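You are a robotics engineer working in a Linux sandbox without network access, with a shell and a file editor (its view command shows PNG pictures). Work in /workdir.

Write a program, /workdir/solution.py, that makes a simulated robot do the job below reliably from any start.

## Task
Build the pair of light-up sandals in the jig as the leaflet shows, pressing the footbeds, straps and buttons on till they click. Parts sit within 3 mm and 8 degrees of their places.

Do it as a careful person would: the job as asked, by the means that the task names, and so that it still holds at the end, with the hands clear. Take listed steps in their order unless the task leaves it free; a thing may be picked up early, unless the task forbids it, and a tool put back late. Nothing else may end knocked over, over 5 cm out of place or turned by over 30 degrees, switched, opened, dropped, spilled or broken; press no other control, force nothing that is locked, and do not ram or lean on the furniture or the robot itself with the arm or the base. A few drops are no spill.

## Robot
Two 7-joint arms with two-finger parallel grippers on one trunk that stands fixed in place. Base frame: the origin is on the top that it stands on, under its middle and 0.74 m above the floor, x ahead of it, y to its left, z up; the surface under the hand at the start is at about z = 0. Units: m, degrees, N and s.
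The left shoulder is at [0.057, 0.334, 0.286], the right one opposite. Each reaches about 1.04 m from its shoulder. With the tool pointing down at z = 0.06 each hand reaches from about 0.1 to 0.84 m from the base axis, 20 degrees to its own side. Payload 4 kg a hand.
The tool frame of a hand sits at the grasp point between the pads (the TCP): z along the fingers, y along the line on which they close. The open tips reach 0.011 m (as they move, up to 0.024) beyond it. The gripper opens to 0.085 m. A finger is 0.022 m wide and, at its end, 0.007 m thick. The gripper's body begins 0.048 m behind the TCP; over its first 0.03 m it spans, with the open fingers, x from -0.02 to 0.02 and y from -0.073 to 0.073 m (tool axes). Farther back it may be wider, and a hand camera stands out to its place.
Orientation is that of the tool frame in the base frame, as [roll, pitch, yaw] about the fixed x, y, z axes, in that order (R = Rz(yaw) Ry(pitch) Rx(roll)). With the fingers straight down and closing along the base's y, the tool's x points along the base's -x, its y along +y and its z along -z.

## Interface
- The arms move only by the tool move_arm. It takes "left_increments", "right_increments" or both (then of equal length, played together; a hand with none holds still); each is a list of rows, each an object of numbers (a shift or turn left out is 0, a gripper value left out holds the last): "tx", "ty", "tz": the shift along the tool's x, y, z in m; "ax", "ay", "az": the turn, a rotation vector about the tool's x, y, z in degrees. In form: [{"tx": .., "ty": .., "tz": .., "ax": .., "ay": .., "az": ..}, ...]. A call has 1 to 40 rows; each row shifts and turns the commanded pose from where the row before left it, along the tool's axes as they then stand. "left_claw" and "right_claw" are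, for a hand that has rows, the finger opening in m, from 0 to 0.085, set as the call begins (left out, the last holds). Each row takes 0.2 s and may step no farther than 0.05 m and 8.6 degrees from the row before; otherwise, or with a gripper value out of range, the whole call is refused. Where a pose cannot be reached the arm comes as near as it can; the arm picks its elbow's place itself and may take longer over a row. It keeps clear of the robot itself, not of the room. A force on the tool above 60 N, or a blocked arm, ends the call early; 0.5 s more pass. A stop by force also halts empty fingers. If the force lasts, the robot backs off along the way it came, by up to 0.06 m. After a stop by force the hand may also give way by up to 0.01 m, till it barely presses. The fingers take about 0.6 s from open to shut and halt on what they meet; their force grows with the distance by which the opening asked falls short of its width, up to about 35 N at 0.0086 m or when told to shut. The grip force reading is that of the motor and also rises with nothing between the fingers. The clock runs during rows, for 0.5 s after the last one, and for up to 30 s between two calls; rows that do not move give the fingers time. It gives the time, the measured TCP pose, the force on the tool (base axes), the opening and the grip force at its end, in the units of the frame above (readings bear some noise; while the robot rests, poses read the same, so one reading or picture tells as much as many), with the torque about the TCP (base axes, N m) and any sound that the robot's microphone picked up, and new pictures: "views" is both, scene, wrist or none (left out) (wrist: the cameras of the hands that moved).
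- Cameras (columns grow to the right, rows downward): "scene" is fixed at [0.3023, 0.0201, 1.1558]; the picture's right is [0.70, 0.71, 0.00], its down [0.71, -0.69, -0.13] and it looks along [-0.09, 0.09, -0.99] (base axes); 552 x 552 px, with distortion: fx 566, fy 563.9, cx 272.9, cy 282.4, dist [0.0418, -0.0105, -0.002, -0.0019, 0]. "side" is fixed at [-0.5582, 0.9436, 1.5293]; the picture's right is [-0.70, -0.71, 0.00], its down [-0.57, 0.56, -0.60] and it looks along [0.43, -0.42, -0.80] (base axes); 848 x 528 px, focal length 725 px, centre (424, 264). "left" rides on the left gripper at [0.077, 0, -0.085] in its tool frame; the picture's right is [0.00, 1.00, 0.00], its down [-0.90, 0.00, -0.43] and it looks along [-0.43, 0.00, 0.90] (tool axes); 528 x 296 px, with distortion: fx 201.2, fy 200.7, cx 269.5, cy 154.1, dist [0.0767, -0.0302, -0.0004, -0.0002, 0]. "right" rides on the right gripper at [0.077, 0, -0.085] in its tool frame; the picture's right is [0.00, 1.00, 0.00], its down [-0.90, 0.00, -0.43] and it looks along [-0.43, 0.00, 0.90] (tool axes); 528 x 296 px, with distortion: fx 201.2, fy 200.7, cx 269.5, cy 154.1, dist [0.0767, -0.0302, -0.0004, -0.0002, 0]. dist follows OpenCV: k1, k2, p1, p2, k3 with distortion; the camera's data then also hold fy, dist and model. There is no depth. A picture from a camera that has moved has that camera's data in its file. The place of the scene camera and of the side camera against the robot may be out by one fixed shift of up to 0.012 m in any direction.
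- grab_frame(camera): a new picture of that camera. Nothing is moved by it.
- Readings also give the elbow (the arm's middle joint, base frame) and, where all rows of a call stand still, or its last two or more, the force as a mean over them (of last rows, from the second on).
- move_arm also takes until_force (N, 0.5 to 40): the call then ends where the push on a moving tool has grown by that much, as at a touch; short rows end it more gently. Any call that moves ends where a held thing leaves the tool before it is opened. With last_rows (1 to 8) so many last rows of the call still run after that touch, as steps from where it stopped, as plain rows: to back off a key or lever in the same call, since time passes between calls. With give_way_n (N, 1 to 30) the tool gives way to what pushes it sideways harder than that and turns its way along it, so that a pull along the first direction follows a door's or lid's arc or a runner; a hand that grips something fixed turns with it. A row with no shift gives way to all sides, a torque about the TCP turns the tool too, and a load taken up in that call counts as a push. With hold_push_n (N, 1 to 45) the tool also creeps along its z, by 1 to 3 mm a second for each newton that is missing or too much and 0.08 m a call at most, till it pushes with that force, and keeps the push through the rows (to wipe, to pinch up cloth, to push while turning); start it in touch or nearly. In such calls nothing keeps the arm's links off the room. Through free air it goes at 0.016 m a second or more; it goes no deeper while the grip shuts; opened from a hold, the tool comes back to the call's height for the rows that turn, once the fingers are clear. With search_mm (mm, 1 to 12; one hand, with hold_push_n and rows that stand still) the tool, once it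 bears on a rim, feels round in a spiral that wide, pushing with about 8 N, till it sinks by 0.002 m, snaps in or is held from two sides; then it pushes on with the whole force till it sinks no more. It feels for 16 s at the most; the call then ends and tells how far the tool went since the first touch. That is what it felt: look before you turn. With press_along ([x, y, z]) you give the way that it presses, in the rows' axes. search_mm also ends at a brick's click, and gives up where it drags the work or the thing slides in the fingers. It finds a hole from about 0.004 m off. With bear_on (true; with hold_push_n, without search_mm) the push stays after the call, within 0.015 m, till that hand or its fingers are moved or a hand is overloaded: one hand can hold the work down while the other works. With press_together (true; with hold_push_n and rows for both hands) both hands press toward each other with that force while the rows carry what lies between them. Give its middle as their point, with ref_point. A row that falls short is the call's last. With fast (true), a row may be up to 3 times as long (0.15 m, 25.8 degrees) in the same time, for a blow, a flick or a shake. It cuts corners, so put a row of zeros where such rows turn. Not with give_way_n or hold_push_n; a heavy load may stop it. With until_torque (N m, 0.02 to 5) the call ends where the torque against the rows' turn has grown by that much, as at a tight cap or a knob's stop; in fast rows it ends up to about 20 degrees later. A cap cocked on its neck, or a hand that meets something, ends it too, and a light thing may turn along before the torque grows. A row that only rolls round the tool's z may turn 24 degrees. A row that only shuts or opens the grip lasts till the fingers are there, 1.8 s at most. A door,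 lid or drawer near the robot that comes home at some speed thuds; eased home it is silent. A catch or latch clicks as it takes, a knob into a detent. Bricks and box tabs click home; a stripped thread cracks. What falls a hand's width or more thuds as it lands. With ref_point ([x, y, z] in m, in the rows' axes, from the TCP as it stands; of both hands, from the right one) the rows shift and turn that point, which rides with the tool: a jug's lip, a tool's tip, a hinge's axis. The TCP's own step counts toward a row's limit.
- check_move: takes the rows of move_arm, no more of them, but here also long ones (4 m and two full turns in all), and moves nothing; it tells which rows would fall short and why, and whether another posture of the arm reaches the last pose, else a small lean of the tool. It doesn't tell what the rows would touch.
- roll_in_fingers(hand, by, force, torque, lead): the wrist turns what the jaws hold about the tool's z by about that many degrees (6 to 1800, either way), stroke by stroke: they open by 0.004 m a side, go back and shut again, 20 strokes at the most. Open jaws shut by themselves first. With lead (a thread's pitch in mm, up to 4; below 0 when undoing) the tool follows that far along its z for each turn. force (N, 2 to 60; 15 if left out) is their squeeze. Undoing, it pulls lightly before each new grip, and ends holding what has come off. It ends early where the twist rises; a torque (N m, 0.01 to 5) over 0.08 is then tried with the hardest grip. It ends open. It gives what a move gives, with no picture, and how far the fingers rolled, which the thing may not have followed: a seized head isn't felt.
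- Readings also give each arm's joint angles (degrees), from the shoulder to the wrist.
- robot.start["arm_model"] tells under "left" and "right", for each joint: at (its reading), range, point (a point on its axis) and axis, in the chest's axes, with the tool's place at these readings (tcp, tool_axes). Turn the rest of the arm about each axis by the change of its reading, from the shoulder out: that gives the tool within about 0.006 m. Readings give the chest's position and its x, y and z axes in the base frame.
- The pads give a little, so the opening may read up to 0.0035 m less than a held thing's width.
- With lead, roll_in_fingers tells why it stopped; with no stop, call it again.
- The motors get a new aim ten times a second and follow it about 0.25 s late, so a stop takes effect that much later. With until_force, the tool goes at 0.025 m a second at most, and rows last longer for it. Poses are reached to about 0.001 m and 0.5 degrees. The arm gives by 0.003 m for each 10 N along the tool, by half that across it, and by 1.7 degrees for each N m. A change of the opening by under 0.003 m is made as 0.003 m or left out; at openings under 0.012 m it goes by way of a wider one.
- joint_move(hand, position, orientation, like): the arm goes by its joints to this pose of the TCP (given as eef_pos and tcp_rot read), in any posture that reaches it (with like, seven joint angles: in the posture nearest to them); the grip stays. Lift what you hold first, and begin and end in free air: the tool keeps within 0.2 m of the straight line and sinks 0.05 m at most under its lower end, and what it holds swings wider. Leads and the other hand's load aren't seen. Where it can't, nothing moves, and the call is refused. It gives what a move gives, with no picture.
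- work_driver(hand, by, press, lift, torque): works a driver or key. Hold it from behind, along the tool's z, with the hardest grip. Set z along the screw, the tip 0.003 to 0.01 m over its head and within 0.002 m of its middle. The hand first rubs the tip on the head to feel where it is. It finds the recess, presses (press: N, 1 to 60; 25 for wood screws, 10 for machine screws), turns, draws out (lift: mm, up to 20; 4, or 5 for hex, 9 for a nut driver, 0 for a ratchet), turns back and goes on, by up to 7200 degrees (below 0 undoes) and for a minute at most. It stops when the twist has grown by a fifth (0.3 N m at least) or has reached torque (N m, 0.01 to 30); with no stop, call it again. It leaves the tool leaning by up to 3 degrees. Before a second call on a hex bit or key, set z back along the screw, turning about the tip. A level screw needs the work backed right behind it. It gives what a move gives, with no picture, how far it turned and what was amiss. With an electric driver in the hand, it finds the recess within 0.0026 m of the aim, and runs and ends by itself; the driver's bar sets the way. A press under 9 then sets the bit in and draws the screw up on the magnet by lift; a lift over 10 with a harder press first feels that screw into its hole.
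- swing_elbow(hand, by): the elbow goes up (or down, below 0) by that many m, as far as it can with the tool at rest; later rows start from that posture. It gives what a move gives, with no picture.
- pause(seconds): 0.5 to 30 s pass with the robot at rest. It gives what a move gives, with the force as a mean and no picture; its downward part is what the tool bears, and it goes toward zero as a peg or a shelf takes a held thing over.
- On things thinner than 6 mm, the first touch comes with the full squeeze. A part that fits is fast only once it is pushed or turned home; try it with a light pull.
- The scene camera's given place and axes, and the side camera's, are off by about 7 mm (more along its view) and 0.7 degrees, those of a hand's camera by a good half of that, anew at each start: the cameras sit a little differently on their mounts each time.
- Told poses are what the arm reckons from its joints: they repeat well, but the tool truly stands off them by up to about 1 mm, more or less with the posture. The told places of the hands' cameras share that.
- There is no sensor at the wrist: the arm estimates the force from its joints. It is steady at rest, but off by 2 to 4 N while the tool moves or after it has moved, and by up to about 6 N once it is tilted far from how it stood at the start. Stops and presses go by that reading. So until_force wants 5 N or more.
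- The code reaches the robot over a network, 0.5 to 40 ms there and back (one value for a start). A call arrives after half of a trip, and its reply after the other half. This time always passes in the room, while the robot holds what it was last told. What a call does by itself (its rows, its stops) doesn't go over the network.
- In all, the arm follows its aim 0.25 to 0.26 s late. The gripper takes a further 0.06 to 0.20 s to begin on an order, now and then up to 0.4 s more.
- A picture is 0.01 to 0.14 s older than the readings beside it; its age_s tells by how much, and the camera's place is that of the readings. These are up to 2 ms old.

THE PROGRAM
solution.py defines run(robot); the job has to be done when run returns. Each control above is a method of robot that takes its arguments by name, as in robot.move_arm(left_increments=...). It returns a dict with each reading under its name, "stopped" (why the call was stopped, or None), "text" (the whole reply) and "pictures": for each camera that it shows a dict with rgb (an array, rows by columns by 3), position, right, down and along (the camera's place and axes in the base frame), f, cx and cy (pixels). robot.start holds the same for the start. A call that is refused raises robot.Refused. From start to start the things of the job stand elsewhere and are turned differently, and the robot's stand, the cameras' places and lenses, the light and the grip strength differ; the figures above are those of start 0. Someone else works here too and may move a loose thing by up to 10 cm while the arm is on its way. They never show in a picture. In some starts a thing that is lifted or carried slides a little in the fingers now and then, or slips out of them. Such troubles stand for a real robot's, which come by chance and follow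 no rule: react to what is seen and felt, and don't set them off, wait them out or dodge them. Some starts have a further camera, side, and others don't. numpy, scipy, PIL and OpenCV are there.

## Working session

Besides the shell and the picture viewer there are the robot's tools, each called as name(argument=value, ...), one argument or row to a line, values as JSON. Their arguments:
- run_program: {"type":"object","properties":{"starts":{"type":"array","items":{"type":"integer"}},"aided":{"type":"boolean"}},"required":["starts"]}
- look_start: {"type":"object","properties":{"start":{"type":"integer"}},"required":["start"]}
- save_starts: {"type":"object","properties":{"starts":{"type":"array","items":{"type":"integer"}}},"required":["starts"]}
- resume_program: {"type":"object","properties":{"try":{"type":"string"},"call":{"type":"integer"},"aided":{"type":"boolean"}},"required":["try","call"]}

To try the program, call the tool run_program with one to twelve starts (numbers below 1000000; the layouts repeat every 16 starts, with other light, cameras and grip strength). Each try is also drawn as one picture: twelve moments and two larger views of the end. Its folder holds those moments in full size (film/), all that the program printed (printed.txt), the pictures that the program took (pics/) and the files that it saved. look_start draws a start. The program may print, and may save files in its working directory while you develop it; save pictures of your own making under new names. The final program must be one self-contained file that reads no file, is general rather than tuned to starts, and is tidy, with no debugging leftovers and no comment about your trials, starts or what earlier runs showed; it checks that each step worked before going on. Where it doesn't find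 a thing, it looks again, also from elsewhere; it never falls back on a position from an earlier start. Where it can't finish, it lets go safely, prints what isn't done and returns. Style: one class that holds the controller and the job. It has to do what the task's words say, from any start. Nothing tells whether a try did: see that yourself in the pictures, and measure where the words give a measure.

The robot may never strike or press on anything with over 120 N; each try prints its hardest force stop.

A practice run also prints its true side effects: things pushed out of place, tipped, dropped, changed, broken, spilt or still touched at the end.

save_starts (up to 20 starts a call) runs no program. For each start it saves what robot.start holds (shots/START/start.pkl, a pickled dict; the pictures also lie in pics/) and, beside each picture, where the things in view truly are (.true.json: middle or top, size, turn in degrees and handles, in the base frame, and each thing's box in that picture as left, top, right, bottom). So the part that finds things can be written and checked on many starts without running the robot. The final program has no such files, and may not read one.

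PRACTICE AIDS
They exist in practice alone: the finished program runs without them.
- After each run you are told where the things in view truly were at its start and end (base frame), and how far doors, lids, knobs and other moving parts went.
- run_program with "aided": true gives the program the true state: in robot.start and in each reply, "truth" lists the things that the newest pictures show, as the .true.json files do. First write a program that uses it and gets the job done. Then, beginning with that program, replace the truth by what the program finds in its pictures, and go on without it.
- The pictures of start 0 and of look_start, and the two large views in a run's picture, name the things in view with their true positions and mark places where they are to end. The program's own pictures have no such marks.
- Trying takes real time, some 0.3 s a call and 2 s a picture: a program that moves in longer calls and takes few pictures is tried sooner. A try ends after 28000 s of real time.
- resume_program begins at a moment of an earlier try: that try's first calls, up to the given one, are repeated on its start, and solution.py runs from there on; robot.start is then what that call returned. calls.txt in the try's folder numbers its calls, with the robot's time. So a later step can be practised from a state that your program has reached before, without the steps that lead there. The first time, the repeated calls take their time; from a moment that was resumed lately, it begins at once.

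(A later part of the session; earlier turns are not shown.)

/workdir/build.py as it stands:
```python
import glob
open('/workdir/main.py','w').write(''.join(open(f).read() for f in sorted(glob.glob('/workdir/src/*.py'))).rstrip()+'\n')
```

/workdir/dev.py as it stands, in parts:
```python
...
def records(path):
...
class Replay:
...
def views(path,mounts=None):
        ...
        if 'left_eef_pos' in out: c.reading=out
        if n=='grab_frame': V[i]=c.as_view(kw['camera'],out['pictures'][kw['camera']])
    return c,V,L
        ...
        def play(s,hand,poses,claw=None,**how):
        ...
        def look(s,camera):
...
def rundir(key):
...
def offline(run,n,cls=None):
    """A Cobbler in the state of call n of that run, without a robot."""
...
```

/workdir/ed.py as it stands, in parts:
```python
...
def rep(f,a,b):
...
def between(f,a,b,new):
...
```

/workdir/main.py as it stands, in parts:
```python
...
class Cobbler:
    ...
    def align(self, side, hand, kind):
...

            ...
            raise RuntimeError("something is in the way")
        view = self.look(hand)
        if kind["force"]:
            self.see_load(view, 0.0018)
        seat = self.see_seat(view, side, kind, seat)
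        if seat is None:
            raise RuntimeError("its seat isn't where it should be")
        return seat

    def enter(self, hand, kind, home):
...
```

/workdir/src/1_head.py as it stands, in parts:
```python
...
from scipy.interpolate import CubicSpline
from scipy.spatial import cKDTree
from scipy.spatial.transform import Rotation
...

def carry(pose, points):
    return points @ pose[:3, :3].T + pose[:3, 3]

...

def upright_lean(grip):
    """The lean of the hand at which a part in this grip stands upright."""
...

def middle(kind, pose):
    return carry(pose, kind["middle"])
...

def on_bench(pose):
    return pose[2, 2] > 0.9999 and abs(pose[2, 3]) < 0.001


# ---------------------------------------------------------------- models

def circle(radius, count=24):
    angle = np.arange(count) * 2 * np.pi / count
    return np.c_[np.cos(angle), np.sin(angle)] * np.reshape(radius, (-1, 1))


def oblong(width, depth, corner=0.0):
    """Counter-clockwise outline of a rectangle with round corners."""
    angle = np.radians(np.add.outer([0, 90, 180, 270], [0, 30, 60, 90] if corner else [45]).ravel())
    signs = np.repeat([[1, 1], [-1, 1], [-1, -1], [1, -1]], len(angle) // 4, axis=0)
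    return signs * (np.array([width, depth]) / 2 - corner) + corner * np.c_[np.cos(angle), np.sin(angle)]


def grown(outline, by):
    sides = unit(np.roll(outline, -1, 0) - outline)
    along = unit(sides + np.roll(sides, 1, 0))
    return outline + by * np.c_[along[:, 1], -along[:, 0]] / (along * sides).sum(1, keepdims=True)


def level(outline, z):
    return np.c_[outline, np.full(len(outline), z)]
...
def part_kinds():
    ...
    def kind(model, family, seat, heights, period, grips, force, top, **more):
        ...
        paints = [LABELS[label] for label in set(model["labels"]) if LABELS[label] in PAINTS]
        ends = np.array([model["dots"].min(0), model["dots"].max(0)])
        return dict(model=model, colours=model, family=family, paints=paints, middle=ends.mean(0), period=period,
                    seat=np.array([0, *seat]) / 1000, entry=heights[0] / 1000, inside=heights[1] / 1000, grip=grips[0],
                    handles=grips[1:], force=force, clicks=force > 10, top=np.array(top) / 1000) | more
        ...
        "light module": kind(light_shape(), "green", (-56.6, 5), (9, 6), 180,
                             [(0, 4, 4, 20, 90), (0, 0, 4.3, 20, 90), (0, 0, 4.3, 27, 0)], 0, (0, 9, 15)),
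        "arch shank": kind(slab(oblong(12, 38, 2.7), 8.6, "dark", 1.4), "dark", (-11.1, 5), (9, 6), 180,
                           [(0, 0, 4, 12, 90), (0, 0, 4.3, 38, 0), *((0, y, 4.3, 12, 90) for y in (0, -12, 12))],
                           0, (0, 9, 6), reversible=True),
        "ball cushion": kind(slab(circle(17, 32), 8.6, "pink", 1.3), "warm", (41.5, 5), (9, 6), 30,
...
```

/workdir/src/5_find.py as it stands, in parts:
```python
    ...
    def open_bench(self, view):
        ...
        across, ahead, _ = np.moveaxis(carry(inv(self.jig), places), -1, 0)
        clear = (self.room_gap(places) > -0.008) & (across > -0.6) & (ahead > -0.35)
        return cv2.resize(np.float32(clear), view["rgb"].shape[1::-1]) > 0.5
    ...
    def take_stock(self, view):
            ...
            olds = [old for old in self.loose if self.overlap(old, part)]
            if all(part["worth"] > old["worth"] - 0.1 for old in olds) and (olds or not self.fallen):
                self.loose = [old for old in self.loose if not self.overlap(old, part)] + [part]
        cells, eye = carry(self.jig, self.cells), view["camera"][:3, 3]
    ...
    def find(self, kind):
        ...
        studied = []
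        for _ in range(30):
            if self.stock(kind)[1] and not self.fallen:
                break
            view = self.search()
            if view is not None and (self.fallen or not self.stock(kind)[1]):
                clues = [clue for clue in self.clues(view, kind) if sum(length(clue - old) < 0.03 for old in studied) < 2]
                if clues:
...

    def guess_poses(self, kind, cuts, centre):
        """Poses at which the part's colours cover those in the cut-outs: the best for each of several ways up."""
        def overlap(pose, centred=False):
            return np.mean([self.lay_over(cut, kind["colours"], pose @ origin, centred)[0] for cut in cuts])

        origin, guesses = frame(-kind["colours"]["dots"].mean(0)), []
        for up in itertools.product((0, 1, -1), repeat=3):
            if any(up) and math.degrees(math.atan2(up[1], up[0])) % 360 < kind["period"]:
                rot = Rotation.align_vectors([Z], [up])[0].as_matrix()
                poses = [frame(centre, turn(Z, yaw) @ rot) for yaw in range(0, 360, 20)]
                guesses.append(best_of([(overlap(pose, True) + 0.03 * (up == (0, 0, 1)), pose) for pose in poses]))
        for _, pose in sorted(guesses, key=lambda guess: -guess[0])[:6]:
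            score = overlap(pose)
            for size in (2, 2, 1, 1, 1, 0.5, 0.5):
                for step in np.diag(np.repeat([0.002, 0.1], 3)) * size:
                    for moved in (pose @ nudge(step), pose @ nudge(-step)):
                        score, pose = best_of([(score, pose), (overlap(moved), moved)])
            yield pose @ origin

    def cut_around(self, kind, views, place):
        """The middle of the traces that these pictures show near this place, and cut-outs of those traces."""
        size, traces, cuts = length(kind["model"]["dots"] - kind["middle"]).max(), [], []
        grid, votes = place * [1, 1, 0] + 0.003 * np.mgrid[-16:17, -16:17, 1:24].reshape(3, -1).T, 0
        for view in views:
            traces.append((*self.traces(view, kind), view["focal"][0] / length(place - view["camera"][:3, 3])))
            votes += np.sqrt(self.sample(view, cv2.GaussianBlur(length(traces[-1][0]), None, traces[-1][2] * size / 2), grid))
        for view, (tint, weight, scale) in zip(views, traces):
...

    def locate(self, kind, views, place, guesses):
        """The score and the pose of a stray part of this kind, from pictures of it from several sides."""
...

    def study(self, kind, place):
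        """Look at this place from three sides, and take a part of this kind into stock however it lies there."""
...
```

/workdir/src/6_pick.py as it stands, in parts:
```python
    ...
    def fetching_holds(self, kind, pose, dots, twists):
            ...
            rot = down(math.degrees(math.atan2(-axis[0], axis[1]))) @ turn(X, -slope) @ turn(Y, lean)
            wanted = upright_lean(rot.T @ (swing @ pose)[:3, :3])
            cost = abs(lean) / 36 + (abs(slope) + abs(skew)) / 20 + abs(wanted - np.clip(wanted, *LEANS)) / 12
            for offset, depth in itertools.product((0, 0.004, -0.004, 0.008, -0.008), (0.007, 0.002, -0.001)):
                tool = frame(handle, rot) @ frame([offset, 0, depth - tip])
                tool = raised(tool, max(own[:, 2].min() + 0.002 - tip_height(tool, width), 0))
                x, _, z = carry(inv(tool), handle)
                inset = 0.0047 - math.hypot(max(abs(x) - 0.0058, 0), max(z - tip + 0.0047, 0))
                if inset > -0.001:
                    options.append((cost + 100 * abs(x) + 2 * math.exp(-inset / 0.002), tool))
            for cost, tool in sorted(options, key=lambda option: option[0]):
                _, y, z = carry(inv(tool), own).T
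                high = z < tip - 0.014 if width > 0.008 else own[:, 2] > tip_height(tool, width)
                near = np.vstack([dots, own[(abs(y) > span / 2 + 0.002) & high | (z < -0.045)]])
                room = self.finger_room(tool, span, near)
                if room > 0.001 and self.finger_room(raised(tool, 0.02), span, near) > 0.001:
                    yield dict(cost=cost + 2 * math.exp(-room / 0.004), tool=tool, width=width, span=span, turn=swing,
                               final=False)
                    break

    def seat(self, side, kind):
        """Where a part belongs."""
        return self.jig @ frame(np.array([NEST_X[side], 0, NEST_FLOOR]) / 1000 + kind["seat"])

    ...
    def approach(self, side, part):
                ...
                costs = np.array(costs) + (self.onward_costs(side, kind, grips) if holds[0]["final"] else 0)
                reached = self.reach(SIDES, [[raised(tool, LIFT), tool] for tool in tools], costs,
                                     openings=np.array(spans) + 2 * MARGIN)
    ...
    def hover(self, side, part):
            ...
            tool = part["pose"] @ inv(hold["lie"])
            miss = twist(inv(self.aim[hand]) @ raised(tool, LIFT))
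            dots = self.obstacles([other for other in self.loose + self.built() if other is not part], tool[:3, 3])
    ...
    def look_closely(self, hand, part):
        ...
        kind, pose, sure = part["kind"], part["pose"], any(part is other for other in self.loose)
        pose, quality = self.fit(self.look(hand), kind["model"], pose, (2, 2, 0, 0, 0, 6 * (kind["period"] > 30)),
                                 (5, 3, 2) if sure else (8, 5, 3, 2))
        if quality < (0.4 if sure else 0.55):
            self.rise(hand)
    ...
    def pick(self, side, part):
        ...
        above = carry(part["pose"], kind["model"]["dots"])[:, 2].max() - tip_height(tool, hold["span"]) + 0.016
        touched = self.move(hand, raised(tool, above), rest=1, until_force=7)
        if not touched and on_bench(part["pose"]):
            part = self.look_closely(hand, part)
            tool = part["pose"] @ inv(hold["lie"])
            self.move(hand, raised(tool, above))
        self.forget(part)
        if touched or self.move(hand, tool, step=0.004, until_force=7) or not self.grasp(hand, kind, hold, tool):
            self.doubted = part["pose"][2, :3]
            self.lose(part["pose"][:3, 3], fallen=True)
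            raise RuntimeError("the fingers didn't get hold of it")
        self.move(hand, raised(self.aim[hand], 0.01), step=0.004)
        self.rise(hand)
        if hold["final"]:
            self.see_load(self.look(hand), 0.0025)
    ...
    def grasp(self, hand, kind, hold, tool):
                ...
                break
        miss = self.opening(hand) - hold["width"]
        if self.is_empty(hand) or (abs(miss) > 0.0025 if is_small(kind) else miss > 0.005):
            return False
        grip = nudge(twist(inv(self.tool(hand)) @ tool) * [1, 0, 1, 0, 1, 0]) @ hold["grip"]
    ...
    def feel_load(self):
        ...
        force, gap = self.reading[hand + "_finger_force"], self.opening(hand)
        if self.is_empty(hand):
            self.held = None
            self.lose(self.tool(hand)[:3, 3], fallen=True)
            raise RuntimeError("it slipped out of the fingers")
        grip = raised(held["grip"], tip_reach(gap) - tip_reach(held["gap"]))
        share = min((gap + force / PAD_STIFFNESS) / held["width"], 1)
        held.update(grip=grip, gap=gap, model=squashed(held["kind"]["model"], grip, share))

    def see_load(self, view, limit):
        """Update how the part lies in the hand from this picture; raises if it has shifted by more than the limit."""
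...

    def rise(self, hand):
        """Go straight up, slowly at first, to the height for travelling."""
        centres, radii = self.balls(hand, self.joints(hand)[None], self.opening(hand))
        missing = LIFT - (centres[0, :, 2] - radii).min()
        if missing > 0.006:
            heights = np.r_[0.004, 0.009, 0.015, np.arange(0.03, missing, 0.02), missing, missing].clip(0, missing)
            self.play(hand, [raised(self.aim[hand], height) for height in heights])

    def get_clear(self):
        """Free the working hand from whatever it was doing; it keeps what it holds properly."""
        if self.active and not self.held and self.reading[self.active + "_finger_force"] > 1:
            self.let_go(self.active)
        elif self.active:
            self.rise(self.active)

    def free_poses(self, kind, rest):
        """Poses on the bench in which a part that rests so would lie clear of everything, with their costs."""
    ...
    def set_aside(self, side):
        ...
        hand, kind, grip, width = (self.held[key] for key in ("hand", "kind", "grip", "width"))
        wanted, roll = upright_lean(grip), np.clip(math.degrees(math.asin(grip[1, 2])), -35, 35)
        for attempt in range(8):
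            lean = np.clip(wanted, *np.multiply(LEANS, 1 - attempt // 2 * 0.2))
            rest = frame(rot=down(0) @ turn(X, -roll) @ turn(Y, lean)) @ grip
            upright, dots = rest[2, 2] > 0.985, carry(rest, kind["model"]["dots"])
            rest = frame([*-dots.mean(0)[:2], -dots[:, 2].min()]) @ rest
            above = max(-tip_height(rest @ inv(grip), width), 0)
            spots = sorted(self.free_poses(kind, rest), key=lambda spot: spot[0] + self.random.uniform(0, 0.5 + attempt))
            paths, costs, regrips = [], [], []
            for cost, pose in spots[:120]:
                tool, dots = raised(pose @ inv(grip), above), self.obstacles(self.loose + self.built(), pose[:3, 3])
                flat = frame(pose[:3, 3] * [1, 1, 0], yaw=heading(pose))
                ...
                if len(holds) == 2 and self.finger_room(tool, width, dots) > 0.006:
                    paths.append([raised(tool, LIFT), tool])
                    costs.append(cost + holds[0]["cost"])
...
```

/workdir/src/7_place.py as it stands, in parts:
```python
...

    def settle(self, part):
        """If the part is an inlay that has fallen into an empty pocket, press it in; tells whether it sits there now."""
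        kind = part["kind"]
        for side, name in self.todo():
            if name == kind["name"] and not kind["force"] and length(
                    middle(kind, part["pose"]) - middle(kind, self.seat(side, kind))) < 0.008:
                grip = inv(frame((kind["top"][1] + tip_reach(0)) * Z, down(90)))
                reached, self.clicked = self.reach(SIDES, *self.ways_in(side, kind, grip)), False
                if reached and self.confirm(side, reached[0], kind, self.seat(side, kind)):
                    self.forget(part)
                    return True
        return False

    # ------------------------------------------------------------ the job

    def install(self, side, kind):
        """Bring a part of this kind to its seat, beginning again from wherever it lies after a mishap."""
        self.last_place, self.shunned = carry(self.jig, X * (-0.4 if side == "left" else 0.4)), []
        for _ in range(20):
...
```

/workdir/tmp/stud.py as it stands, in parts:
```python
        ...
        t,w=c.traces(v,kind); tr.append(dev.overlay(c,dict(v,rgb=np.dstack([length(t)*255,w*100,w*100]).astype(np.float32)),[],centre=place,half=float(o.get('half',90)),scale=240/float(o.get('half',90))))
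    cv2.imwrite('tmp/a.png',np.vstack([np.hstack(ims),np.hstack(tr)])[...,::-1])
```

```bash
cd /workdir; cat > tmp/e.py <<'E'
from ed import *
rep('1_head.py','''def carry(pose, points):''','''def backed(tool, height):
    """The tool's pose at this height on its way in or out: along its own axis near the work, upright beyond that."""
    back = min(height / -tool[2, 2], 0.06)
    return raised(tool @ frame(-back * Z), height + back * tool[2, 2])


def carry(pose, points):''')
between('1_head.py','def upright_lean(grip):','def middle(kind, pose):','')
rep('1_head.py','''def on_bench(pose):
    return pose[2, 2] > 0.9999 and abs(pose[2, 3]) < 0.001
''','''def on_bench(pose):
    return pose[2, 2] > 0.9999 and abs(pose[2, 3]) < 0.001


def landing(kind, grip, width, share=1.0):
    """The best way to put down a part in this grip, within a share of the leans: its cost, pose and fall.

    A small part rights itself from a fair tilt, whereas a fall may topple it."""
    wanted, roll = math.degrees(math.atan2(grip[0, 2], -grip[2, 2])), math.degrees(math.asin(grip[1, 2].clip(-0.57, 0.57)))
    options, spares = [], (0, 14, 28) if is_small(kind) else (0,)
    for spare in spares:
        lean = np.clip(wanted - np.clip(wanted, -spare, spare), *np.multiply(LEANS, share))
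        rest = frame(rot=down(0) @ turn(X, -roll) @ turn(Y, lean)) @ grip
        rest = frame([*-middle(kind, rest)[:2], -carry(rest, kind["corners"])[:, 2].min()]) @ rest
        tilt, fall = abs(wanted - lean), max(-tip_height(rest @ inv(grip), width), 0)
        options.append((tilt / 12 - min(tilt, spares[-1]) / 18 + fall / 0.003, rest, fall))
    return min(options, key=lambda option: option[0])


def toppled(kind, pose):
    """The pose into which a part would sink from this one on level ground."""
    normals, heights = kind["facets"][:, :3] @ pose[:3, :3].T, -kind["facets"] @ [*kind["middle"], 1]
    rot = Rotation.align_vectors([-Z], [normals[(heights + (normals[:, 2] > -0.9)).argmin()]])[0].as_matrix()
    return frame(middle(kind, pose), rot) @ frame(-middle(kind, pose)) @ pose
''')
rep('1_head.py','from scipy.spatial import cKDTree','from scipy.spatial import ConvexHull, cKDTree')
rep('1_head.py','''        ends = np.array([model["dots"].min(0), model["dots"].max(0)])
        return dict(model=model, colours=model, family=family, paints=paints, middle=ends.mean(0), period=period,
''','''        hull = ConvexHull(model["quads"].reshape(-1, 3))
        return dict(model=model, colours=model, family=family, paints=paints, period=period, facets=hull.equations,
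                    corners=hull.points[hull.vertices], middle=(hull.min_bound + hull.max_bound) / 2,
''')
rep('1_head.py','''0, (0, 9, 6), reversible=True)''','''0, (0, 9, 0), reversible=True)''')
rep('1_head.py','''[(0, 4, 4, 20, 90), (0, 0, 4.3, 20, 90), (0, 0, 4.3, 27, 0)], 0, (0, 9, 15)),''','''[(0, 4, 4, 20, 90), *((0, y, 4.3, 20, 90) for y in (0, -9, 9)),
                              *((x, 0, 4.3, 27, 0) for x in (0, -6, 6))], 0, (0, 9, 15)),''')

# holds
between('6_pick.py','''            wanted = upright_lean(rot.T''','''    def seat(self''','''            for offset, depth in itertools.product((0, 0.004, -0.004, 0.008, -0.008), (0.007, 0.002, -0.001)):
                tool = frame(handle, rot) @ frame([offset, 0, depth - tip])
                tool = raised(tool, max(own[:, 2].min() + 0.002 - tip_height(tool, width), 0))
                x, _, z = carry(inv(tool), handle)
                inset = 0.0047 - math.hypot(max(abs(x) - 0.0058, 0), max(z - tip + 0.0047, 0))
                if inset > -0.001:
                    options.append((landing(kind, inv(tool) @ swing @ pose, width)[0] + 100 * abs(x)
                                    + 2 * math.exp(-inset / 0.002), tool))
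            for cost, tool in sorted(options, key=lambda option: option[0]):
                _, y, z = carry(inv(tool), own).T
                high = z < tip - 0.014 if width > 0.008 else own[:, 2] > tip_height(tool, width)
                near = np.vstack([dots, own[(abs(y) > span / 2 + 0.002) & high | (z < -0.045)]])
                room = self.finger_room(tool, span, near)
                if room > 0.001 and min(self.finger_room(raised(tool, 0.02), span, dots),
                                        self.finger_room(backed(tool, 0.06), span, near)) > 0.001:
                    cost += abs(lean) / 36 + (abs(slope) + abs(skew)) / 20 + 2 * math.exp(-room / 0.004)
                    yield dict(cost=cost, tool=tool, width=width, span=span, turn=swing, final=False)
                    break

''')
rep('6_pick.py','''reached = self.reach(SIDES, [[raised(tool, LIFT), tool] for tool in tools], costs,''','''reached = self.reach(SIDES, [[backed(tool, LIFT), tool, backed(tool, 0.04)] for tool in tools], costs,''')
rep('6_pick.py','''miss = twist(inv(self.aim[hand]) @ raised(tool, LIFT))''','''miss = twist(inv(self.aim[hand]) @ backed(tool, LIFT))''')
rep('6_pick.py','''        touched = self.move(hand, raised(tool, above), rest=1, until_force=7)
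''','''        touched = self.move(hand, backed(tool, above), rest=1, until_force=7)
''')
rep('6_pick.py','''            self.move(hand, raised(tool, above))
        self.forget(part)
        if touched or self.move(hand, tool, step=0.004, until_force=7) or not self.grasp(hand, kind, hold, tool):
''','''            self.move(hand, backed(tool, above))
        self.forget(part)
        way = [backed(tool, height) for height in np.linspace(above, 0, min(math.ceil(above / 0.004), 30) + 1)[1:]]
        if touched or self.play(hand, way, until_force=7) or not self.grasp(hand, kind, hold, tool):
''')
rep('6_pick.py','''        self.move(hand, raised(self.aim[hand], 0.01), step=0.004)
        self.rise(hand)
''','''        self.held["trusted"] = on_bench(part["pose"]) or not is_small(kind)
        self.move(hand, raised(self.aim[hand], 0.01), step=0.004)
        self.rise(hand)
''')
rep('6_pick.py','''        miss = self.opening(hand) - hold["width"]
        if self.is_empty(hand) or (abs(miss) > 0.0025 if is_small(kind) else miss > 0.005):
''','''        miss = self.opening(hand) - hold["width"]
        if self.is_empty(hand) or (not -0.003 < miss < 0.0012 if is_small(kind) else miss > 0.005):
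''')
between('6_pick.py','''        if self.is_empty(hand):
            self.held = None''','''        grip = raised(held["grip"]''','''        if self.is_empty(hand):
            self.held = None
            self.move(hand, claw=gap - SQUEEZE, rest=3)
            if not self.is_empty(hand):
                self.held = dict(held, trusted=False)
                raise RuntimeError("it has slid in the fingers")
            self.lose(self.tool(hand)[:3, 3], fallen=True)
            raise RuntimeError("it slipped out of the fingers")
''')
between('6_pick.py','''    def rise(self, hand):''','''    def free_poses''','''    def rise(self, hand):
        """Go up, slowly at first, to the height for travelling; empty fingers first draw back along themselves."""
        centres, radii = self.balls(hand, self.joints(hand)[None], self.opening(hand))
        missing, way = LIFT - (centres[0, :, 2] - radii).min(), raised if self.held else backed
        if missing > 0.006:
            heights = np.r_[0.004, 0.009, 0.015, np.arange(0.03, missing, 0.02), missing, missing].clip(0, missing)
            self.play(hand, [way(self.aim[hand], height) for height in heights])

    def get_clear(self):
        """Free the working hand from whatever it was doing; it keeps what it holds properly."""
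        if self.active and self.held:
            self.rise(self.active)
        elif self.active:
            self.let_go(self.active)

''')
between('6_pick.py','''        wanted, roll = upright_lean(grip)''','''            spots = sorted(''','''        for attempt in range(8):
            _, rest, fall = landing(kind, grip, width, 1 - attempt // 2 * 0.2)
            upright = rest[2, 2] > 0.985
''')
rep('6_pick.py','''tool, dots = raised(pose @ inv(grip), above), self''','''tool, dots = raised(pose @ inv(grip), fall), self''')
rep('6_pick.py','''paths.append([raised(tool, LIFT), tool])''','''paths.append([raised(tool, LIFT), tool, backed(tool, 0.04)])''')

# look closely: an overturned button
rep('6_pick.py','''        pose, quality = self.fit(self.look(hand), kind["model"], pose, (2, 2, 0, 0, 0, 6 * (kind["period"] > 30)),
                                 (5, 3, 2) if sure else (8, 5, 3, 2))
''','''        view = self.look(hand)
        pose, quality = self.fit(view, kind["model"], pose, (2, 2, 0, 0, 0, 6 * (kind["period"] > 30)),
                                 (5, 3, 2) if sure else (8, 5, 3, 2))
        if "stud" in kind and self.hole_darkness([view], overturned(kind, pose)) > 0.25:
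            self.forget(part)
            self.lose(pose[:3, 3], fallen=True)
            raise RuntimeError("it lies upside down")
''')
rep('1_head.py','''def toppled(kind, pose):''','''def overturned(kind, pose):
    return pose @ frame(kind["middle"], turn(Y, 180)) @ frame(-kind["middle"])


def toppled(kind, pose):''')
rep('5_find.py','''            if all(part["worth"] > old["worth"] - 0.1 for old in olds) and (olds or not self.fallen):
''','''            known = any(old["kind"] is part["kind"] for old in olds)
            if all(part["worth"] > old["worth"] - 0.1 for old in olds) and (known or not self.fallen):
''')
rep('5_find.py','''(across > -0.6) & (ahead > -0.35)''','''(across > -0.6) & (-0.35 < ahead) & (ahead < 0.285)''')
rep('5_find.py','''        for _ in range(30):
            if self.stock(kind)[1] and not self.fallen:
                break
            view = self.search()
            if view is not None and (self.fallen or not self.stock(kind)[1]):
''','''        for attempt in range(30):
            if self.stock(kind)[1] and not self.fallen:
                break
            view = self.search()
            if view is not None and (self.fallen or attempt > 2 and not self.stock(kind)[1]):
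''')
E
./py tmp/e.py && python3 build.py; cat tmp/redo1.txt tmp/redo2.txt; grep -h " grasp " runs/025_start*/out.txt | awk '{print}' | sed -E 's/.* w([0-9.]+) g ([0-9.]+).*/\1 \2/' | awk '$2>25 && $1<36 {printf "%d\n",$1*2}' | sort -n | uniq -c | awk '{printf "%.1f:%d ",$2/2,$1}'
```

```text
61 29 left outsole done 103/103
61 103 right outsole done 181/181
61 181 light module done 286/286
61 286 light module done 372/372
61 372 arch shank done 490/490
58 26 left outsole done 84/84
58 84 right outsole done 191/191
58 191 light module done 274/274
58 274 light module done 369/369
58 430 ball cushion done 465/465
58 465 ball cushion done 521/521
2.0:28 2.5:8 4.0:2 4.5:2 8.5:4 9.0:2 10.5:2 11.0:1 11.5:25 12.0:44 14.5:2 15.0:30 15.5:68 16.0:2 17.0:2 17.5:2 19.5:52 20.0:68 20.5:2 21.5:2 22.0:21 22.5:4 26.5:14 27.0:16 31.5:2 32.0:4 32.5:56 
```

```bash
cd /workdir; cat > tmp/e.py <<'E'
from ed import *
between('7_place.py','    def settle(self, part):','    # ------------------------------------------------------------ the job','''    def settle(self, part):
        """If the part has fallen into an empty seat, press it home; tells whether it sits there now."""
        kind, pose = part["kind"], part["pose"]
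        reach, swing, upright = (0.003, 6, 0.97) if kind["force"] else (0.008, 25, 0.8)
        for side, name in self.todo():
            seat = self.seat(side, kind)
            miss = middle(kind, pose) - middle(kind, seat)
            turned = abs(wrap(heading(pose) - heading(seat), kind["period"])) * (kind["period"] > 30)
            if (name == kind["name"] and length(miss[:2]) < reach and abs(miss[2]) < kind["entry"] + 0.004
                    and turned < swing and pose[2, 2] > upright):
                grip = inv(frame((kind["top"][1] + tip_reach(0)) * Z, down(90)))
                reached, self.clicked = self.reach(SIDES, *self.ways_in(side, kind, grip)), False
                if reached and self.confirm(side, reached[0], kind, seat):
                    self.forget(part)
                    return True
        return False

''')
between('5_find.py','    def guess_poses(','    def cut_around(','''    def guess_poses(self, kind, cuts, centre):
        """Poses at which the part's colours cover those in the cut-outs: the best for each of several ways up."""
        def overlap(pose, centred=False):
            return np.mean([self.lay_over(cut, kind["colours"], pose @ origin, centred)[0] for cut in cuts])

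        def sighted(pose):
            places = [self.lay_over(cut, kind["colours"], pose @ origin, True)[1] @ inv(origin)[:, 3] for cut in cuts]
            sights = [unit((place - cut["view"]["camera"][:, 3])[:3]) for place, cut in zip(places, cuts)]
            across = [1.001 * np.eye(3) - np.outer(sight, sight) for sight in sights]
            return frame(np.linalg.solve(sum(across), sum(a @ place[:3] for a, place in zip(across, places))), pose[:3, :3])

        origin, guesses = frame(-kind["colours"]["dots"].mean(0)), []
        for up in itertools.product((0, 1, -1), repeat=3):
            if any(up) and math.degrees(math.atan2(up[1], up[0])) % 360 < kind["period"]:
                rot = Rotation.align_vectors([Z], [up])[0].as_matrix()
                poses = [frame(centre, turn(Z, yaw) @ rot) for yaw in range(0, 360, 20)]
                guesses.append(best_of([(overlap(pose, True) + 0.03 * (up == (0, 0, 1)), pose) for pose in poses]))
        for _, pose in sorted(guesses, key=lambda guess: -guess[0])[:6]:
            score, pose = best_of([(overlap(start), start) for start in (pose, sighted(pose))])
            for size in (2, 2, 1, 1, 1, 0.5, 0.5):
                for step in np.diag(np.repeat([0.002, 0.1], 3)) * size:
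                    for moved in (pose @ nudge(step), pose @ nudge(-step)):
                        score, pose = best_of([(score, pose), (overlap(moved), moved)])
            yield pose @ origin

''')
between('5_find.py','    def locate(','    def study(','''    def fit_freely(self, kind, cuts, guess, others, tilt):
        """The score and the pose at which the part meets all these cut-outs, if it may tilt by about this many radians."""
        def scene(delta):
            pose = pivot @ nudge(delta) @ inv(pivot) @ guess
            return [(cut["view"], cut["view"]["camera"], kind["model"], pose, others + cut["view"]["hiders"]) for cut in cuts]

        pivot = frame(middle(kind, guess))
        delta, quality = self.adjust(scene, np.array([0.003, 0.003, 0.003, tilt, tilt, 0.1]), (6, 4, 3, 2))
        pose = scene(delta)[0][3]
        return (2 * np.mean([self.lay_over(cut, kind["colours"], pose)[0] for cut in cuts]) + quality) / 3, pose

    def locate(self, kind, views, place, guesses):
        """The score and the pose of a stray part of this kind, from pictures of it from several sides."""
        def doubt(pose):
            return max(twin[2, :3] @ self.doubted for twin in twins(kind, pose)) > 0.9

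        def buried(pose):
            dots = carry(pose, kind["model"]["dots"])
            return max(((np.c_[carry(inv(part["pose"]), dots), np.ones(len(dots))] @ part["kind"]["facets"].T).max(1)
                        < -0.001).mean() for part in near if part["kind"]["family"] == "teal") if beds else 0

        (centre, cuts), results = self.cut_around(kind, views, place), [(0.0, None)]
        near = [part for part in self.loose + self.built() if length(part["pose"][:3, 3] - centre) < 0.15]
        beds = [part for part in near if part["kind"]["family"] == "teal"]
        for guess in [*guesses, *self.guess_poses(kind, cuts, centre)] if len(cuts) > 1 else []:
            free = self.fit_freely(kind, cuts, guess, self.bodies(near), 0.1)
            lying = self.fit_freely(kind, cuts, toppled(kind, free[1]), self.bodies(near), 1e-6)
            for (score, pose), bonus in ((free, 0), (lying, 0.04)):
                if "stud" in kind:
                    pose = max(pose, overturned(kind, pose), key=lambda p: self.hole_darkness(views, p) - 0.2 * doubt(p))
                if "reversible" in kind and pose[2, 2] < 0:
                    pose = overturned(kind, pose)
                results.append((score + bonus + 0.01 * pose[2, 2] - 0.06 * doubt(pose) - buried(pose), pose))
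        return best_of(results)

''')
E
./py tmp/e.py && python3 build.py; sleep 420; cat tmp/redo1.txt tmp/redo2.txt | wc -l;  grep -h diverg tmp/redo?.txt; ls tmp/redo/*/study* | wc -l
```

```text
37
76
```

```bash
cd /workdir; cat > tmp/sbench.py <<'E'
"""sbench.py dirs... : studies offline against the truth"""
import sys,glob,pickle,re,time,dev,main,numpy as np
from main import *
def load(f,cache={}):
    D=pickle.load(open(f,'rb')); m=re.search(r'(\d+)_start(\d+)',f); run=m[1]+'_'+m[2]
    if run not in cache: cache.clear(); cache[run]=dev.records(dev.rundir(run)+'/log.pkl')
    L=cache[run]; c=dev.offline(run,D['st']); kind=c.kinds[D['kind']]; views=[]
    for i in D['views']:
        c.reading=[o for _,_,o in L[max(i-5,0):i+1] if isinstance(o,dict) and 'left_eef_pos' in o][-1]
        views.append(c.as_view(L[i][1]['camera'],L[i][2]['pictures'][L[i][1]['camera']]))
    T=[t for i in D['views'] for t in (L[i][2].get('truth') or []) if t['name']==D['kind'] and length((np.array(t['centre'])-D['place'])[:2])<0.09]
    known=[middle(p['kind'],p['pose']) for p in c.built()+c.loose if p['kind'] is kind]
    T=[t for t in T if all(length(np.array(t['centre'])-k)>0.004 for k in known)]
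    t=min(T,key=lambda t:length((np.array(t['centre'])-D['place'])[:2]),default=None)
    return c,kind,views,D,t,run
def judge(kind,score,P,t):
    if P is None: return 'none',False
    tilt=math.degrees(math.acos(np.clip(P[2,2],-1,1))); s='%.2f tilt %3.0f'%(score,tilt)
    if t is None: return s+' z%.0f'%(middle(kind,P)[2]*1e3),None
    e=length(middle(kind,P)-t['centre'])*1e3; tt=t['tilt']
    if 'reversible' in kind: tt=min(tt,180-tt)
    return s+' e %.1f'%e,bool(score>0.42 and e<3.5 and abs(tilt-tt)<9)
if __name__=='__main__':
    fs=[f for a in sys.argv[1:] for f in (sorted(glob.glob(a+'/study_*.pkl'),key=lambda f:int(re.findall(r'\d+',f)[-1])) if not a.endswith('.pkl') else [a])]
    for f in fs:
        c,kind,views,D,t,run=load(f); t0=time.time()
        score,P=c.locate(kind,views,D['place'],D['guesses'])
        a,oa=judge(kind,D['score'],D['pose'],t); b,ob=judge(kind,score,P,t)
        print(run,D['views'][-1],D['kind'],'T',t and t['tilt'],'| old',a,oa,'| new',b,ob,'%.0fs'%(time.time()-t0),flush=True)
E
sleep 560; cat tmp/redo1.txt tmp/redo2.txt | wc -l;  grep -h diverg tmp/redo?.txt; ls tmp/redo/*/study* | wc -l; ls tmp/redo/*/approach*; tail -qn1 tmp/redo?.txt
```

```text
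78
168
tmp/redo/025_start52/approach_442.pkl
tmp/redo/025_start54/approach_878.pkl
tmp/redo/025_start58/approach_917.pkl
tmp/redo/025_start61/approach_649.pkl
tmp/redo/025_start61/approach_701.pkl
tmp/redo/025_start65/approach_136.pkl
tmp/redo/025_start65/approach_1983.pkl
tmp/redo/025_start65/approach_1994.pkl
tmp/redo/025_start65/approach_2005.pkl
tmp/redo/025_start65/approach_395.pkl
tmp/redo/025_start65/approach_414.pkl
tmp/redo/025_start65/approach_432.pkl
tmp/redo/025_start65/approach_452.pkl
65 1938 round button done 2139/2139
52 628 left footbed done 686/686
```

```bash
cd /workdir; cat > tmp/appr.py <<'E'
import sys,glob,pickle,re,time,dev,main,numpy as np
from main import *
for f in sys.argv[1:]:
    D=pickle.load(open(f,'rb')); m=re.search(r'(\d+)_start(\d+)',f); run=m[1]+'_'+m[2]
    c=dev.offline(run,D['st']); part=[p for p in c.loose if p.get('this')][0]; kind,pose=part['kind'],part['pose']
    dots=c.obstacles([o for o in c.loose+c.built() if o is not part],pose[:3,3])
    print(run,f.split('_')[-1],kind['name'],'in jig',(carry(inv(c.jig),middle(kind,pose))*1e3).round(),'up',pose[2,:3].round(2),'yaw %.0f'%wrap(heading(pose)-heading(c.jig)),'built',len(c.built()),'shun',len(c.shunned),end=' ')
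    for tw in ([0],[16,-16,30,-30]):
        t=time.time(); H=list(c.fetching_holds(kind,pose,dots,tw)); ok=[]
        if H:
            ok=np.min([c.rank(h,[[backed(x['tool'],LIFT),x['tool'],backed(x['tool'],0.04)] for x in H],np.array([x['span'] for x in H])+2*MARGIN)[0] for h in SIDES],0)
        print('| holds',len(H),'reach',np.isfinite(ok).sum(),'%.1fs'%(time.time()-t),end=' ')
    print()
E
./py tmp/appr.py tmp/redo/*/approach*
```

```text
025_52 442.pkl arch shank in jig [-278. -205.    4.] up [0. 0. 1.] yaw -7 built 4 shun 5 | holds 0 reach 0 1.1s | holds 0 reach 0 2.1s 
025_54 878.pkl toe strap in jig [ 300. -163.   29.] up [0.   0.2  0.98] yaw 155 built 10 shun 0 | holds 0 reach 0 0.6s | holds 0 reach 0 0.4s 
025_58 917.pkl right footbed in jig [54. -0. 29.] up [-0.09  0.01  1.  ] yaw -1 built 9 shun 11 | holds 0 reach 0 0.6s | holds 0 reach 0 2.9s 
025_61 649.pkl arch shank in jig [-35.  63.   8.] up [ 0.87 -0.05  0.49] yaw -150 built 5 shun 7 | holds 0 reach 0 0.3s | holds 0 reach 0 1.4s 
025_61 701.pkl arch shank in jig [-131. -201.    9.] up [-0.8  -0.08  0.6 ] yaw 21 built 5 shun 1 | holds 0 reach 0 0.2s | holds 0 reach 0 1.1s 
025_65 136.pkl right outsole in jig [469. 318.  38.] up [-0.91  0.06 -0.41] yaw -105 built 1 shun 3 | holds 0 reach 0 0.0s | holds 0 reach 0 0.0s 
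025_65 1983.pkl round button in jig [122.  20.   8.] up [0.99 0.11 0.12] yaw 40 built 17 shun 2 | holds 0 reach 0 0.4s | holds 0 reach 0 1.6s 
025_65 1994.pkl round button in jig [122.  19.   8.] up [-0.96 -0.22 -0.16] yaw -43 built 17 shun 0 | holds 0 reach 0 0.7s | holds 0 reach 0 2.0s 
025_65 2005.pkl round button in jig [122.  21.   8.] up [1.   0.05 0.07] yaw -132 built 17 shun 0 | holds 0 reach 0 0.6s | holds 0 reach 0 2.3s 
025_65 395.pkl light module in jig [ 55. -58.  27.] up [-0.32  0.5   0.81] yaw -155 built 3 shun 5 | holds 1 reach 1 1.3s | holds 0 reach 0 3.6s 
025_65 414.pkl light module in jig [ 54. -59.  27.] up [-0.29  0.48  0.82] yaw -156 built 3 shun 0 | holds 0 reach 0 1.3s | holds 0 reach 0 4.1s 
025_65 432.pkl light module in jig [ 55. -58.  27.] up [-0.27  0.45  0.85] yaw -157 built 3 shun 0 | holds 0 reach 0 1.2s | holds 2 reach 2 4.0s 
025_65 452.pkl light module in jig [ 54. -58.  27.] up [-0.25  0.46  0.85] yaw -159 built 3 shun 0 | holds 3 reach 3 1.1s | holds 0 reach 0 4.7s 
```

```bash
cd /workdir; cat > tmp/t.py <<'E'
import dev,pickle,glob,main,numpy as np
from main import *
c=dev.offline('25_61',903)
for p in c.loose: print(p['kind']['name'],(middle(p['kind'],p['pose'])*1e3).round(),p['pose'][2,:3].round(2),round(p['worth'],2))
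print(sorted(glob.glob('tmp/redo/025_start61/study*')))
E
./py tmp/t.py; ./py st.py 25_61 903 max=24; ./py st.py 25_61 1563 max=24; grep STUDY tmp/redo/025_start61/out.txt | tail -12
```

```text
heel strap [ 337. -488.   24.] [0. 0. 1.] 0.41
instep strap [ 296. -562.   30.] [-0.  0.  1.] 0.51
flower button [ 436. -533.    5.] [-0.  0.  1.] 0.49
arch shank [ 77. 287.   4.] [ 0. -0.  1.] -0.21
instep strap [250. 520.  30.] [ 0. -0.  1.] 0.48
round button [ 375. -147.    5.] [0. 0. 1.] 0.58
round button [ 27. 228.   5.] [-0.  0.  1.] 0.57
arch shank [ 75. 100.   8.] [-0.8  -0.08  0.6 ] 2.0
flower button [451. 107.   5.] [0. 0. 1.] 0.52
toe strap [ 462. -335.   24.] [-0.  0.  1.] 0.22
heel strap [510. 294.  24.] [-0. -0.  1.] 0.49
arch shank [319. 163.   4.] [-0. -0.  1.] 0.21
['tmp/redo/025_start61/study_1008.pkl', 'tmp/redo/025_start61/study_1035.pkl', 'tmp/redo/025_start61/study_1054.pkl', 'tmp/redo/025_start61/study_1082.pkl', 'tmp/redo/025_start61/study_1206.pkl', 'tmp/redo/025_start61/study_1239.pkl', 'tmp/redo/025_start61/study_1299.pkl', 'tmp/redo/025_start61/study_130.pkl', 'tmp/redo/025_start61/study_1378.pkl', 'tmp/redo/025_start61/study_1457.pkl', 'tmp/redo/025_start61/study_1485.pkl', 'tmp/redo/025_start61/study_1513.pkl', 'tmp/redo/025_start61/study_1536.pkl', 'tmp/redo/025_start61/study_1609.pkl', 'tmp/redo/025_start61/study_1619.pkl', 'tmp/redo/025_start61/study_1633.pkl', 'tmp/redo/025_start61/study_1649.pkl', 'tmp/redo/025_start61/study_1669.pkl', 'tmp/redo/025_start61/study_209.pkl', 'tmp/redo/025_start61/study_238.pkl', 'tmp/redo/025_start61/study_313.pkl', 'tmp/redo/025_start61/study_341.pkl', 'tmp/redo/025_start61/study_400.pkl', 'tmp/redo/025_start61/study_441.pkl', 'tmp/redo/025_start61/study_53.pkl', 'tmp/redo/025_start61/study_537.pkl', 'tmp/redo/025_start61/study_560.pkl',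 'tmp/redo/025_start61/study_602.pkl', 'tmp/redo/025_start61/study_639.pkl', 'tmp/redo/025_start61/study_649.pkl', 'tmp/redo/025_start61/study_658.pkl', 'tmp/redo/025_start61/study_668.pkl', 'tmp/redo/025_start61/study_679.pkl', 'tmp/redo/025_start61/study_701.pkl', 'tmp/redo/025_start61/study_734.pkl', 'tmp/redo/025_start61/study_819.pkl', 'tmp/redo/025_start61/study_915.pkl', 'tmp/redo/025_start61/study_928.pkl', 'tmp/redo/025_start61/study_941.pkl', 'tmp/redo/025_start61/study_953.pkl', 'tmp/redo/025_start61/study_966.pkl', 'tmp/redo/025_start61/study_979.pkl', 'tmp/redo/025_start61/study_993.pkl']
toe strap
903 > search+
915 > pick [75.1 118.0] -150 worth 1.0
918 fit look_again q0.57 at [75.19 117.71 -0.] -149.9
918 NOTE it isn't where it was
918 > search
928 > pick [75.2 118.1] -150 worth 1.0
931 fit look_again q0.62 at [74.84 117.76 -0.] -150.0
931 NOTE it isn't where it was
931 > search
941 > pick [75.2 118.1] 31 worth 1.0
944 fit look_again q0.55 at [74.88 117.72 -0.] 29.9
944 NOTE it isn't where it was
944 > search
953 > pick [75.2 118.3] 30 worth 1.0
956 fit look_again q0.57 at [75.13 117.69 -0.] 29.9
956 NOTE it isn't where it was
956 > search
966 > pick [75.3 118.0] 30 worth 1.0
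969 fit look_again q0.58 at [74.87 117.67 -0.] 30.1
969 NOTE it isn't where it was
969 > search
979 > pick [75.3 117.9] 30 worth 1.0
982 fit look_again q0.58 at [74.93 117.68 -0.] 30.0
982 NOTE it isn't where it was
round button
1563 > pick [374.0 -147.2] -0 worth 0.5
1568 fit look_closely q0.56 at [373.56 -147.98 -0.] 0.0
1572 grasp r z26.2 w15.2 g 27.5
1574 > set_aside
1578 put_down r z25.9 w15.2 g 27.7 "row 11 (right hand): force; the commanded pose now lies on the row's 
1581 > pick [395.5 178.9] 45 worth 1.0
1586 fit look_closely q0.97 at [395.57 179.11 -0.] 30.0
1590 grasp r z27.1 w15.6 g 27.1
1593 fit see_load q0.46 at [396. 178.38 112.3] 30.0
1593 > place
1594 DROP over
1596 NOTE it slipped out of the fingers
1596 > search+++++++++++++++++++++++++++++
1239 2834.1 r 428    STUDY [1233, 1236, 1239] [360. 216.  12.] 0.77 [367. 219.  30.] up [0.01 0.   1.  ] yaw 128
1299 2934.2 r 444    STUDY [1293, 1296, 1299] [479. 258.  12.] 0.75 [476. 265.  18.] up [ 0.01  1.   -0.01] yaw -6
1378 3094.3 r 467    STUDY [1372, 1374, 1378] [ 348. -228.   12.] 0.76 [ 345. -214.   20.] up [-0.01 -1.    0.03] yaw -155
1457 3248.9 r 483    STUDY [1451, 1454, 1457] [184. 155.  12.] 0.90 [185. 155.   6.] up [ 0.05  0.03 -1.  ] yaw -136
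1485 3329.9 r 492    STUDY [1479, 1482, 1485] [424. 180.  12.] 0.81 [424. 181.   7.] up [0.97 0.21 0.1 ] yaw 115
1513 3404.4 r 502    STUDY [1507, 1510, 1513] [360. 235.  12.] 0.88 [360. 233.   5.] up [ 0.07 -0.11  0.99] yaw -58
1536 3457.8 r 508    STUDY [1530, 1533, 1536] [358. 232.  12.] 0.89 [360. 233.   5.] up [-0.09 -0.15  0.99] yaw 6
1609 3603.9 r 521    STUDY [1603, 1606, 1609] [ 42. 105.  12.] 0.19 [ 67. 113.  43.] up [ 0.54 -0.11  0.83] yaw -66
1619 3631.2 r 525    STUDY [1613, 1616, 1619] [ 92. 141.  12.] 0.18 [ 85. 123.  43.] up [-0.02 -0.47  0.88] yaw -130
1633 3674.2 r 531    STUDY [1627, 1630, 1633] [ 46. 102.  12.] 0.18 [ 67. 113.  42.] up [-0.16 -0.42  0.89] yaw 32
1649 3733.3 r 540    STUDY [1643, 1646, 1649] [104. 133.  12.] 0.17 [ 89. 126.  44.] up [ 0.42 -0.25  0.87] yaw 170
1669 3811.0 r 549    STUDY [1663, 1666, 1669] [ 82. 104.  12.] 0.18 [ 86. 124.  42.] up [0.74 0.09 0.67] yaw -82
```

```bash
cd /workdir; cat > tmp/t.py <<'E'
import dev,numpy as np
L=dev.records(dev.rundir('25_61')+'/log.pkl'); seen=set()
for i in range(1560,len(L)):
    o=L[i][2]
    if isinstance(o,dict):
        for t in o.get('truth') or []:
            k=(t['name'],tuple(t['centre']),t['tilt'])
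            if 'round' in t['name'] and k not in seen: seen.add(k); print(i,k)
        if o.get('heard'): print(i,o['heard'])
c=dev.offline('25_61',1563); print(c.jig[:3,3], L[1596][2]['right_eef_pos'], L[1596][2]['left_eef_pos'])
E
./py tmp/t.py; ls runs/025_start61/film | head -20; tail -qn1 tmp/redo?.txt
```

```text
1560 ('round button', (0.274, 0.023, 0.08), 0)
1560 snap
[ 0.28 -0.03 -0.  ] [0.2893, -0.0379, 0.1367] [0.4449, 0.3301, 0.66]
00_0s.png
01_81s.png
02_202s.png
03_328s.png
04_627s.png
05_974s.png
06_1332s.png
07_1644s.png
08_2261s.png
09_2781s.png
10_3601s.png
11_3921s.png
47 384 arch shank done 446/446
52 1092 toe strap diverged call 1093: move_arm of 1172
```

```bash
cd /workdir; cat > tmp/t.py <<'E'
import dev,numpy as np,cv2
from main import *
L=dev.records(dev.rundir('25_61')+'/log.pkl'); ims=[]
for i in range(1596,len(L)):
    n,kw,o=L[i]
    if n=='grab_frame':
        im=o['pictures'][kw['camera']]['rgb'].copy(); hsv=cv2.cvtColor(im.astype(np.float32),cv2.COLOR_RGB2HSV)
        cv2.putText(im,str(i),(5,20),0,0.7,(255,0,255),2); ims.append(im)
print(len(ims))
ims=ims[:4]+ims[4::4]
ims=ims[:12]
cv2.imwrite('tmp/a.png',np.vstack([np.hstack(ims[k:k+3]) for k in range(0,12,3)])[...,::-1])
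E
./py tmp/t.py
```

```text
45
```

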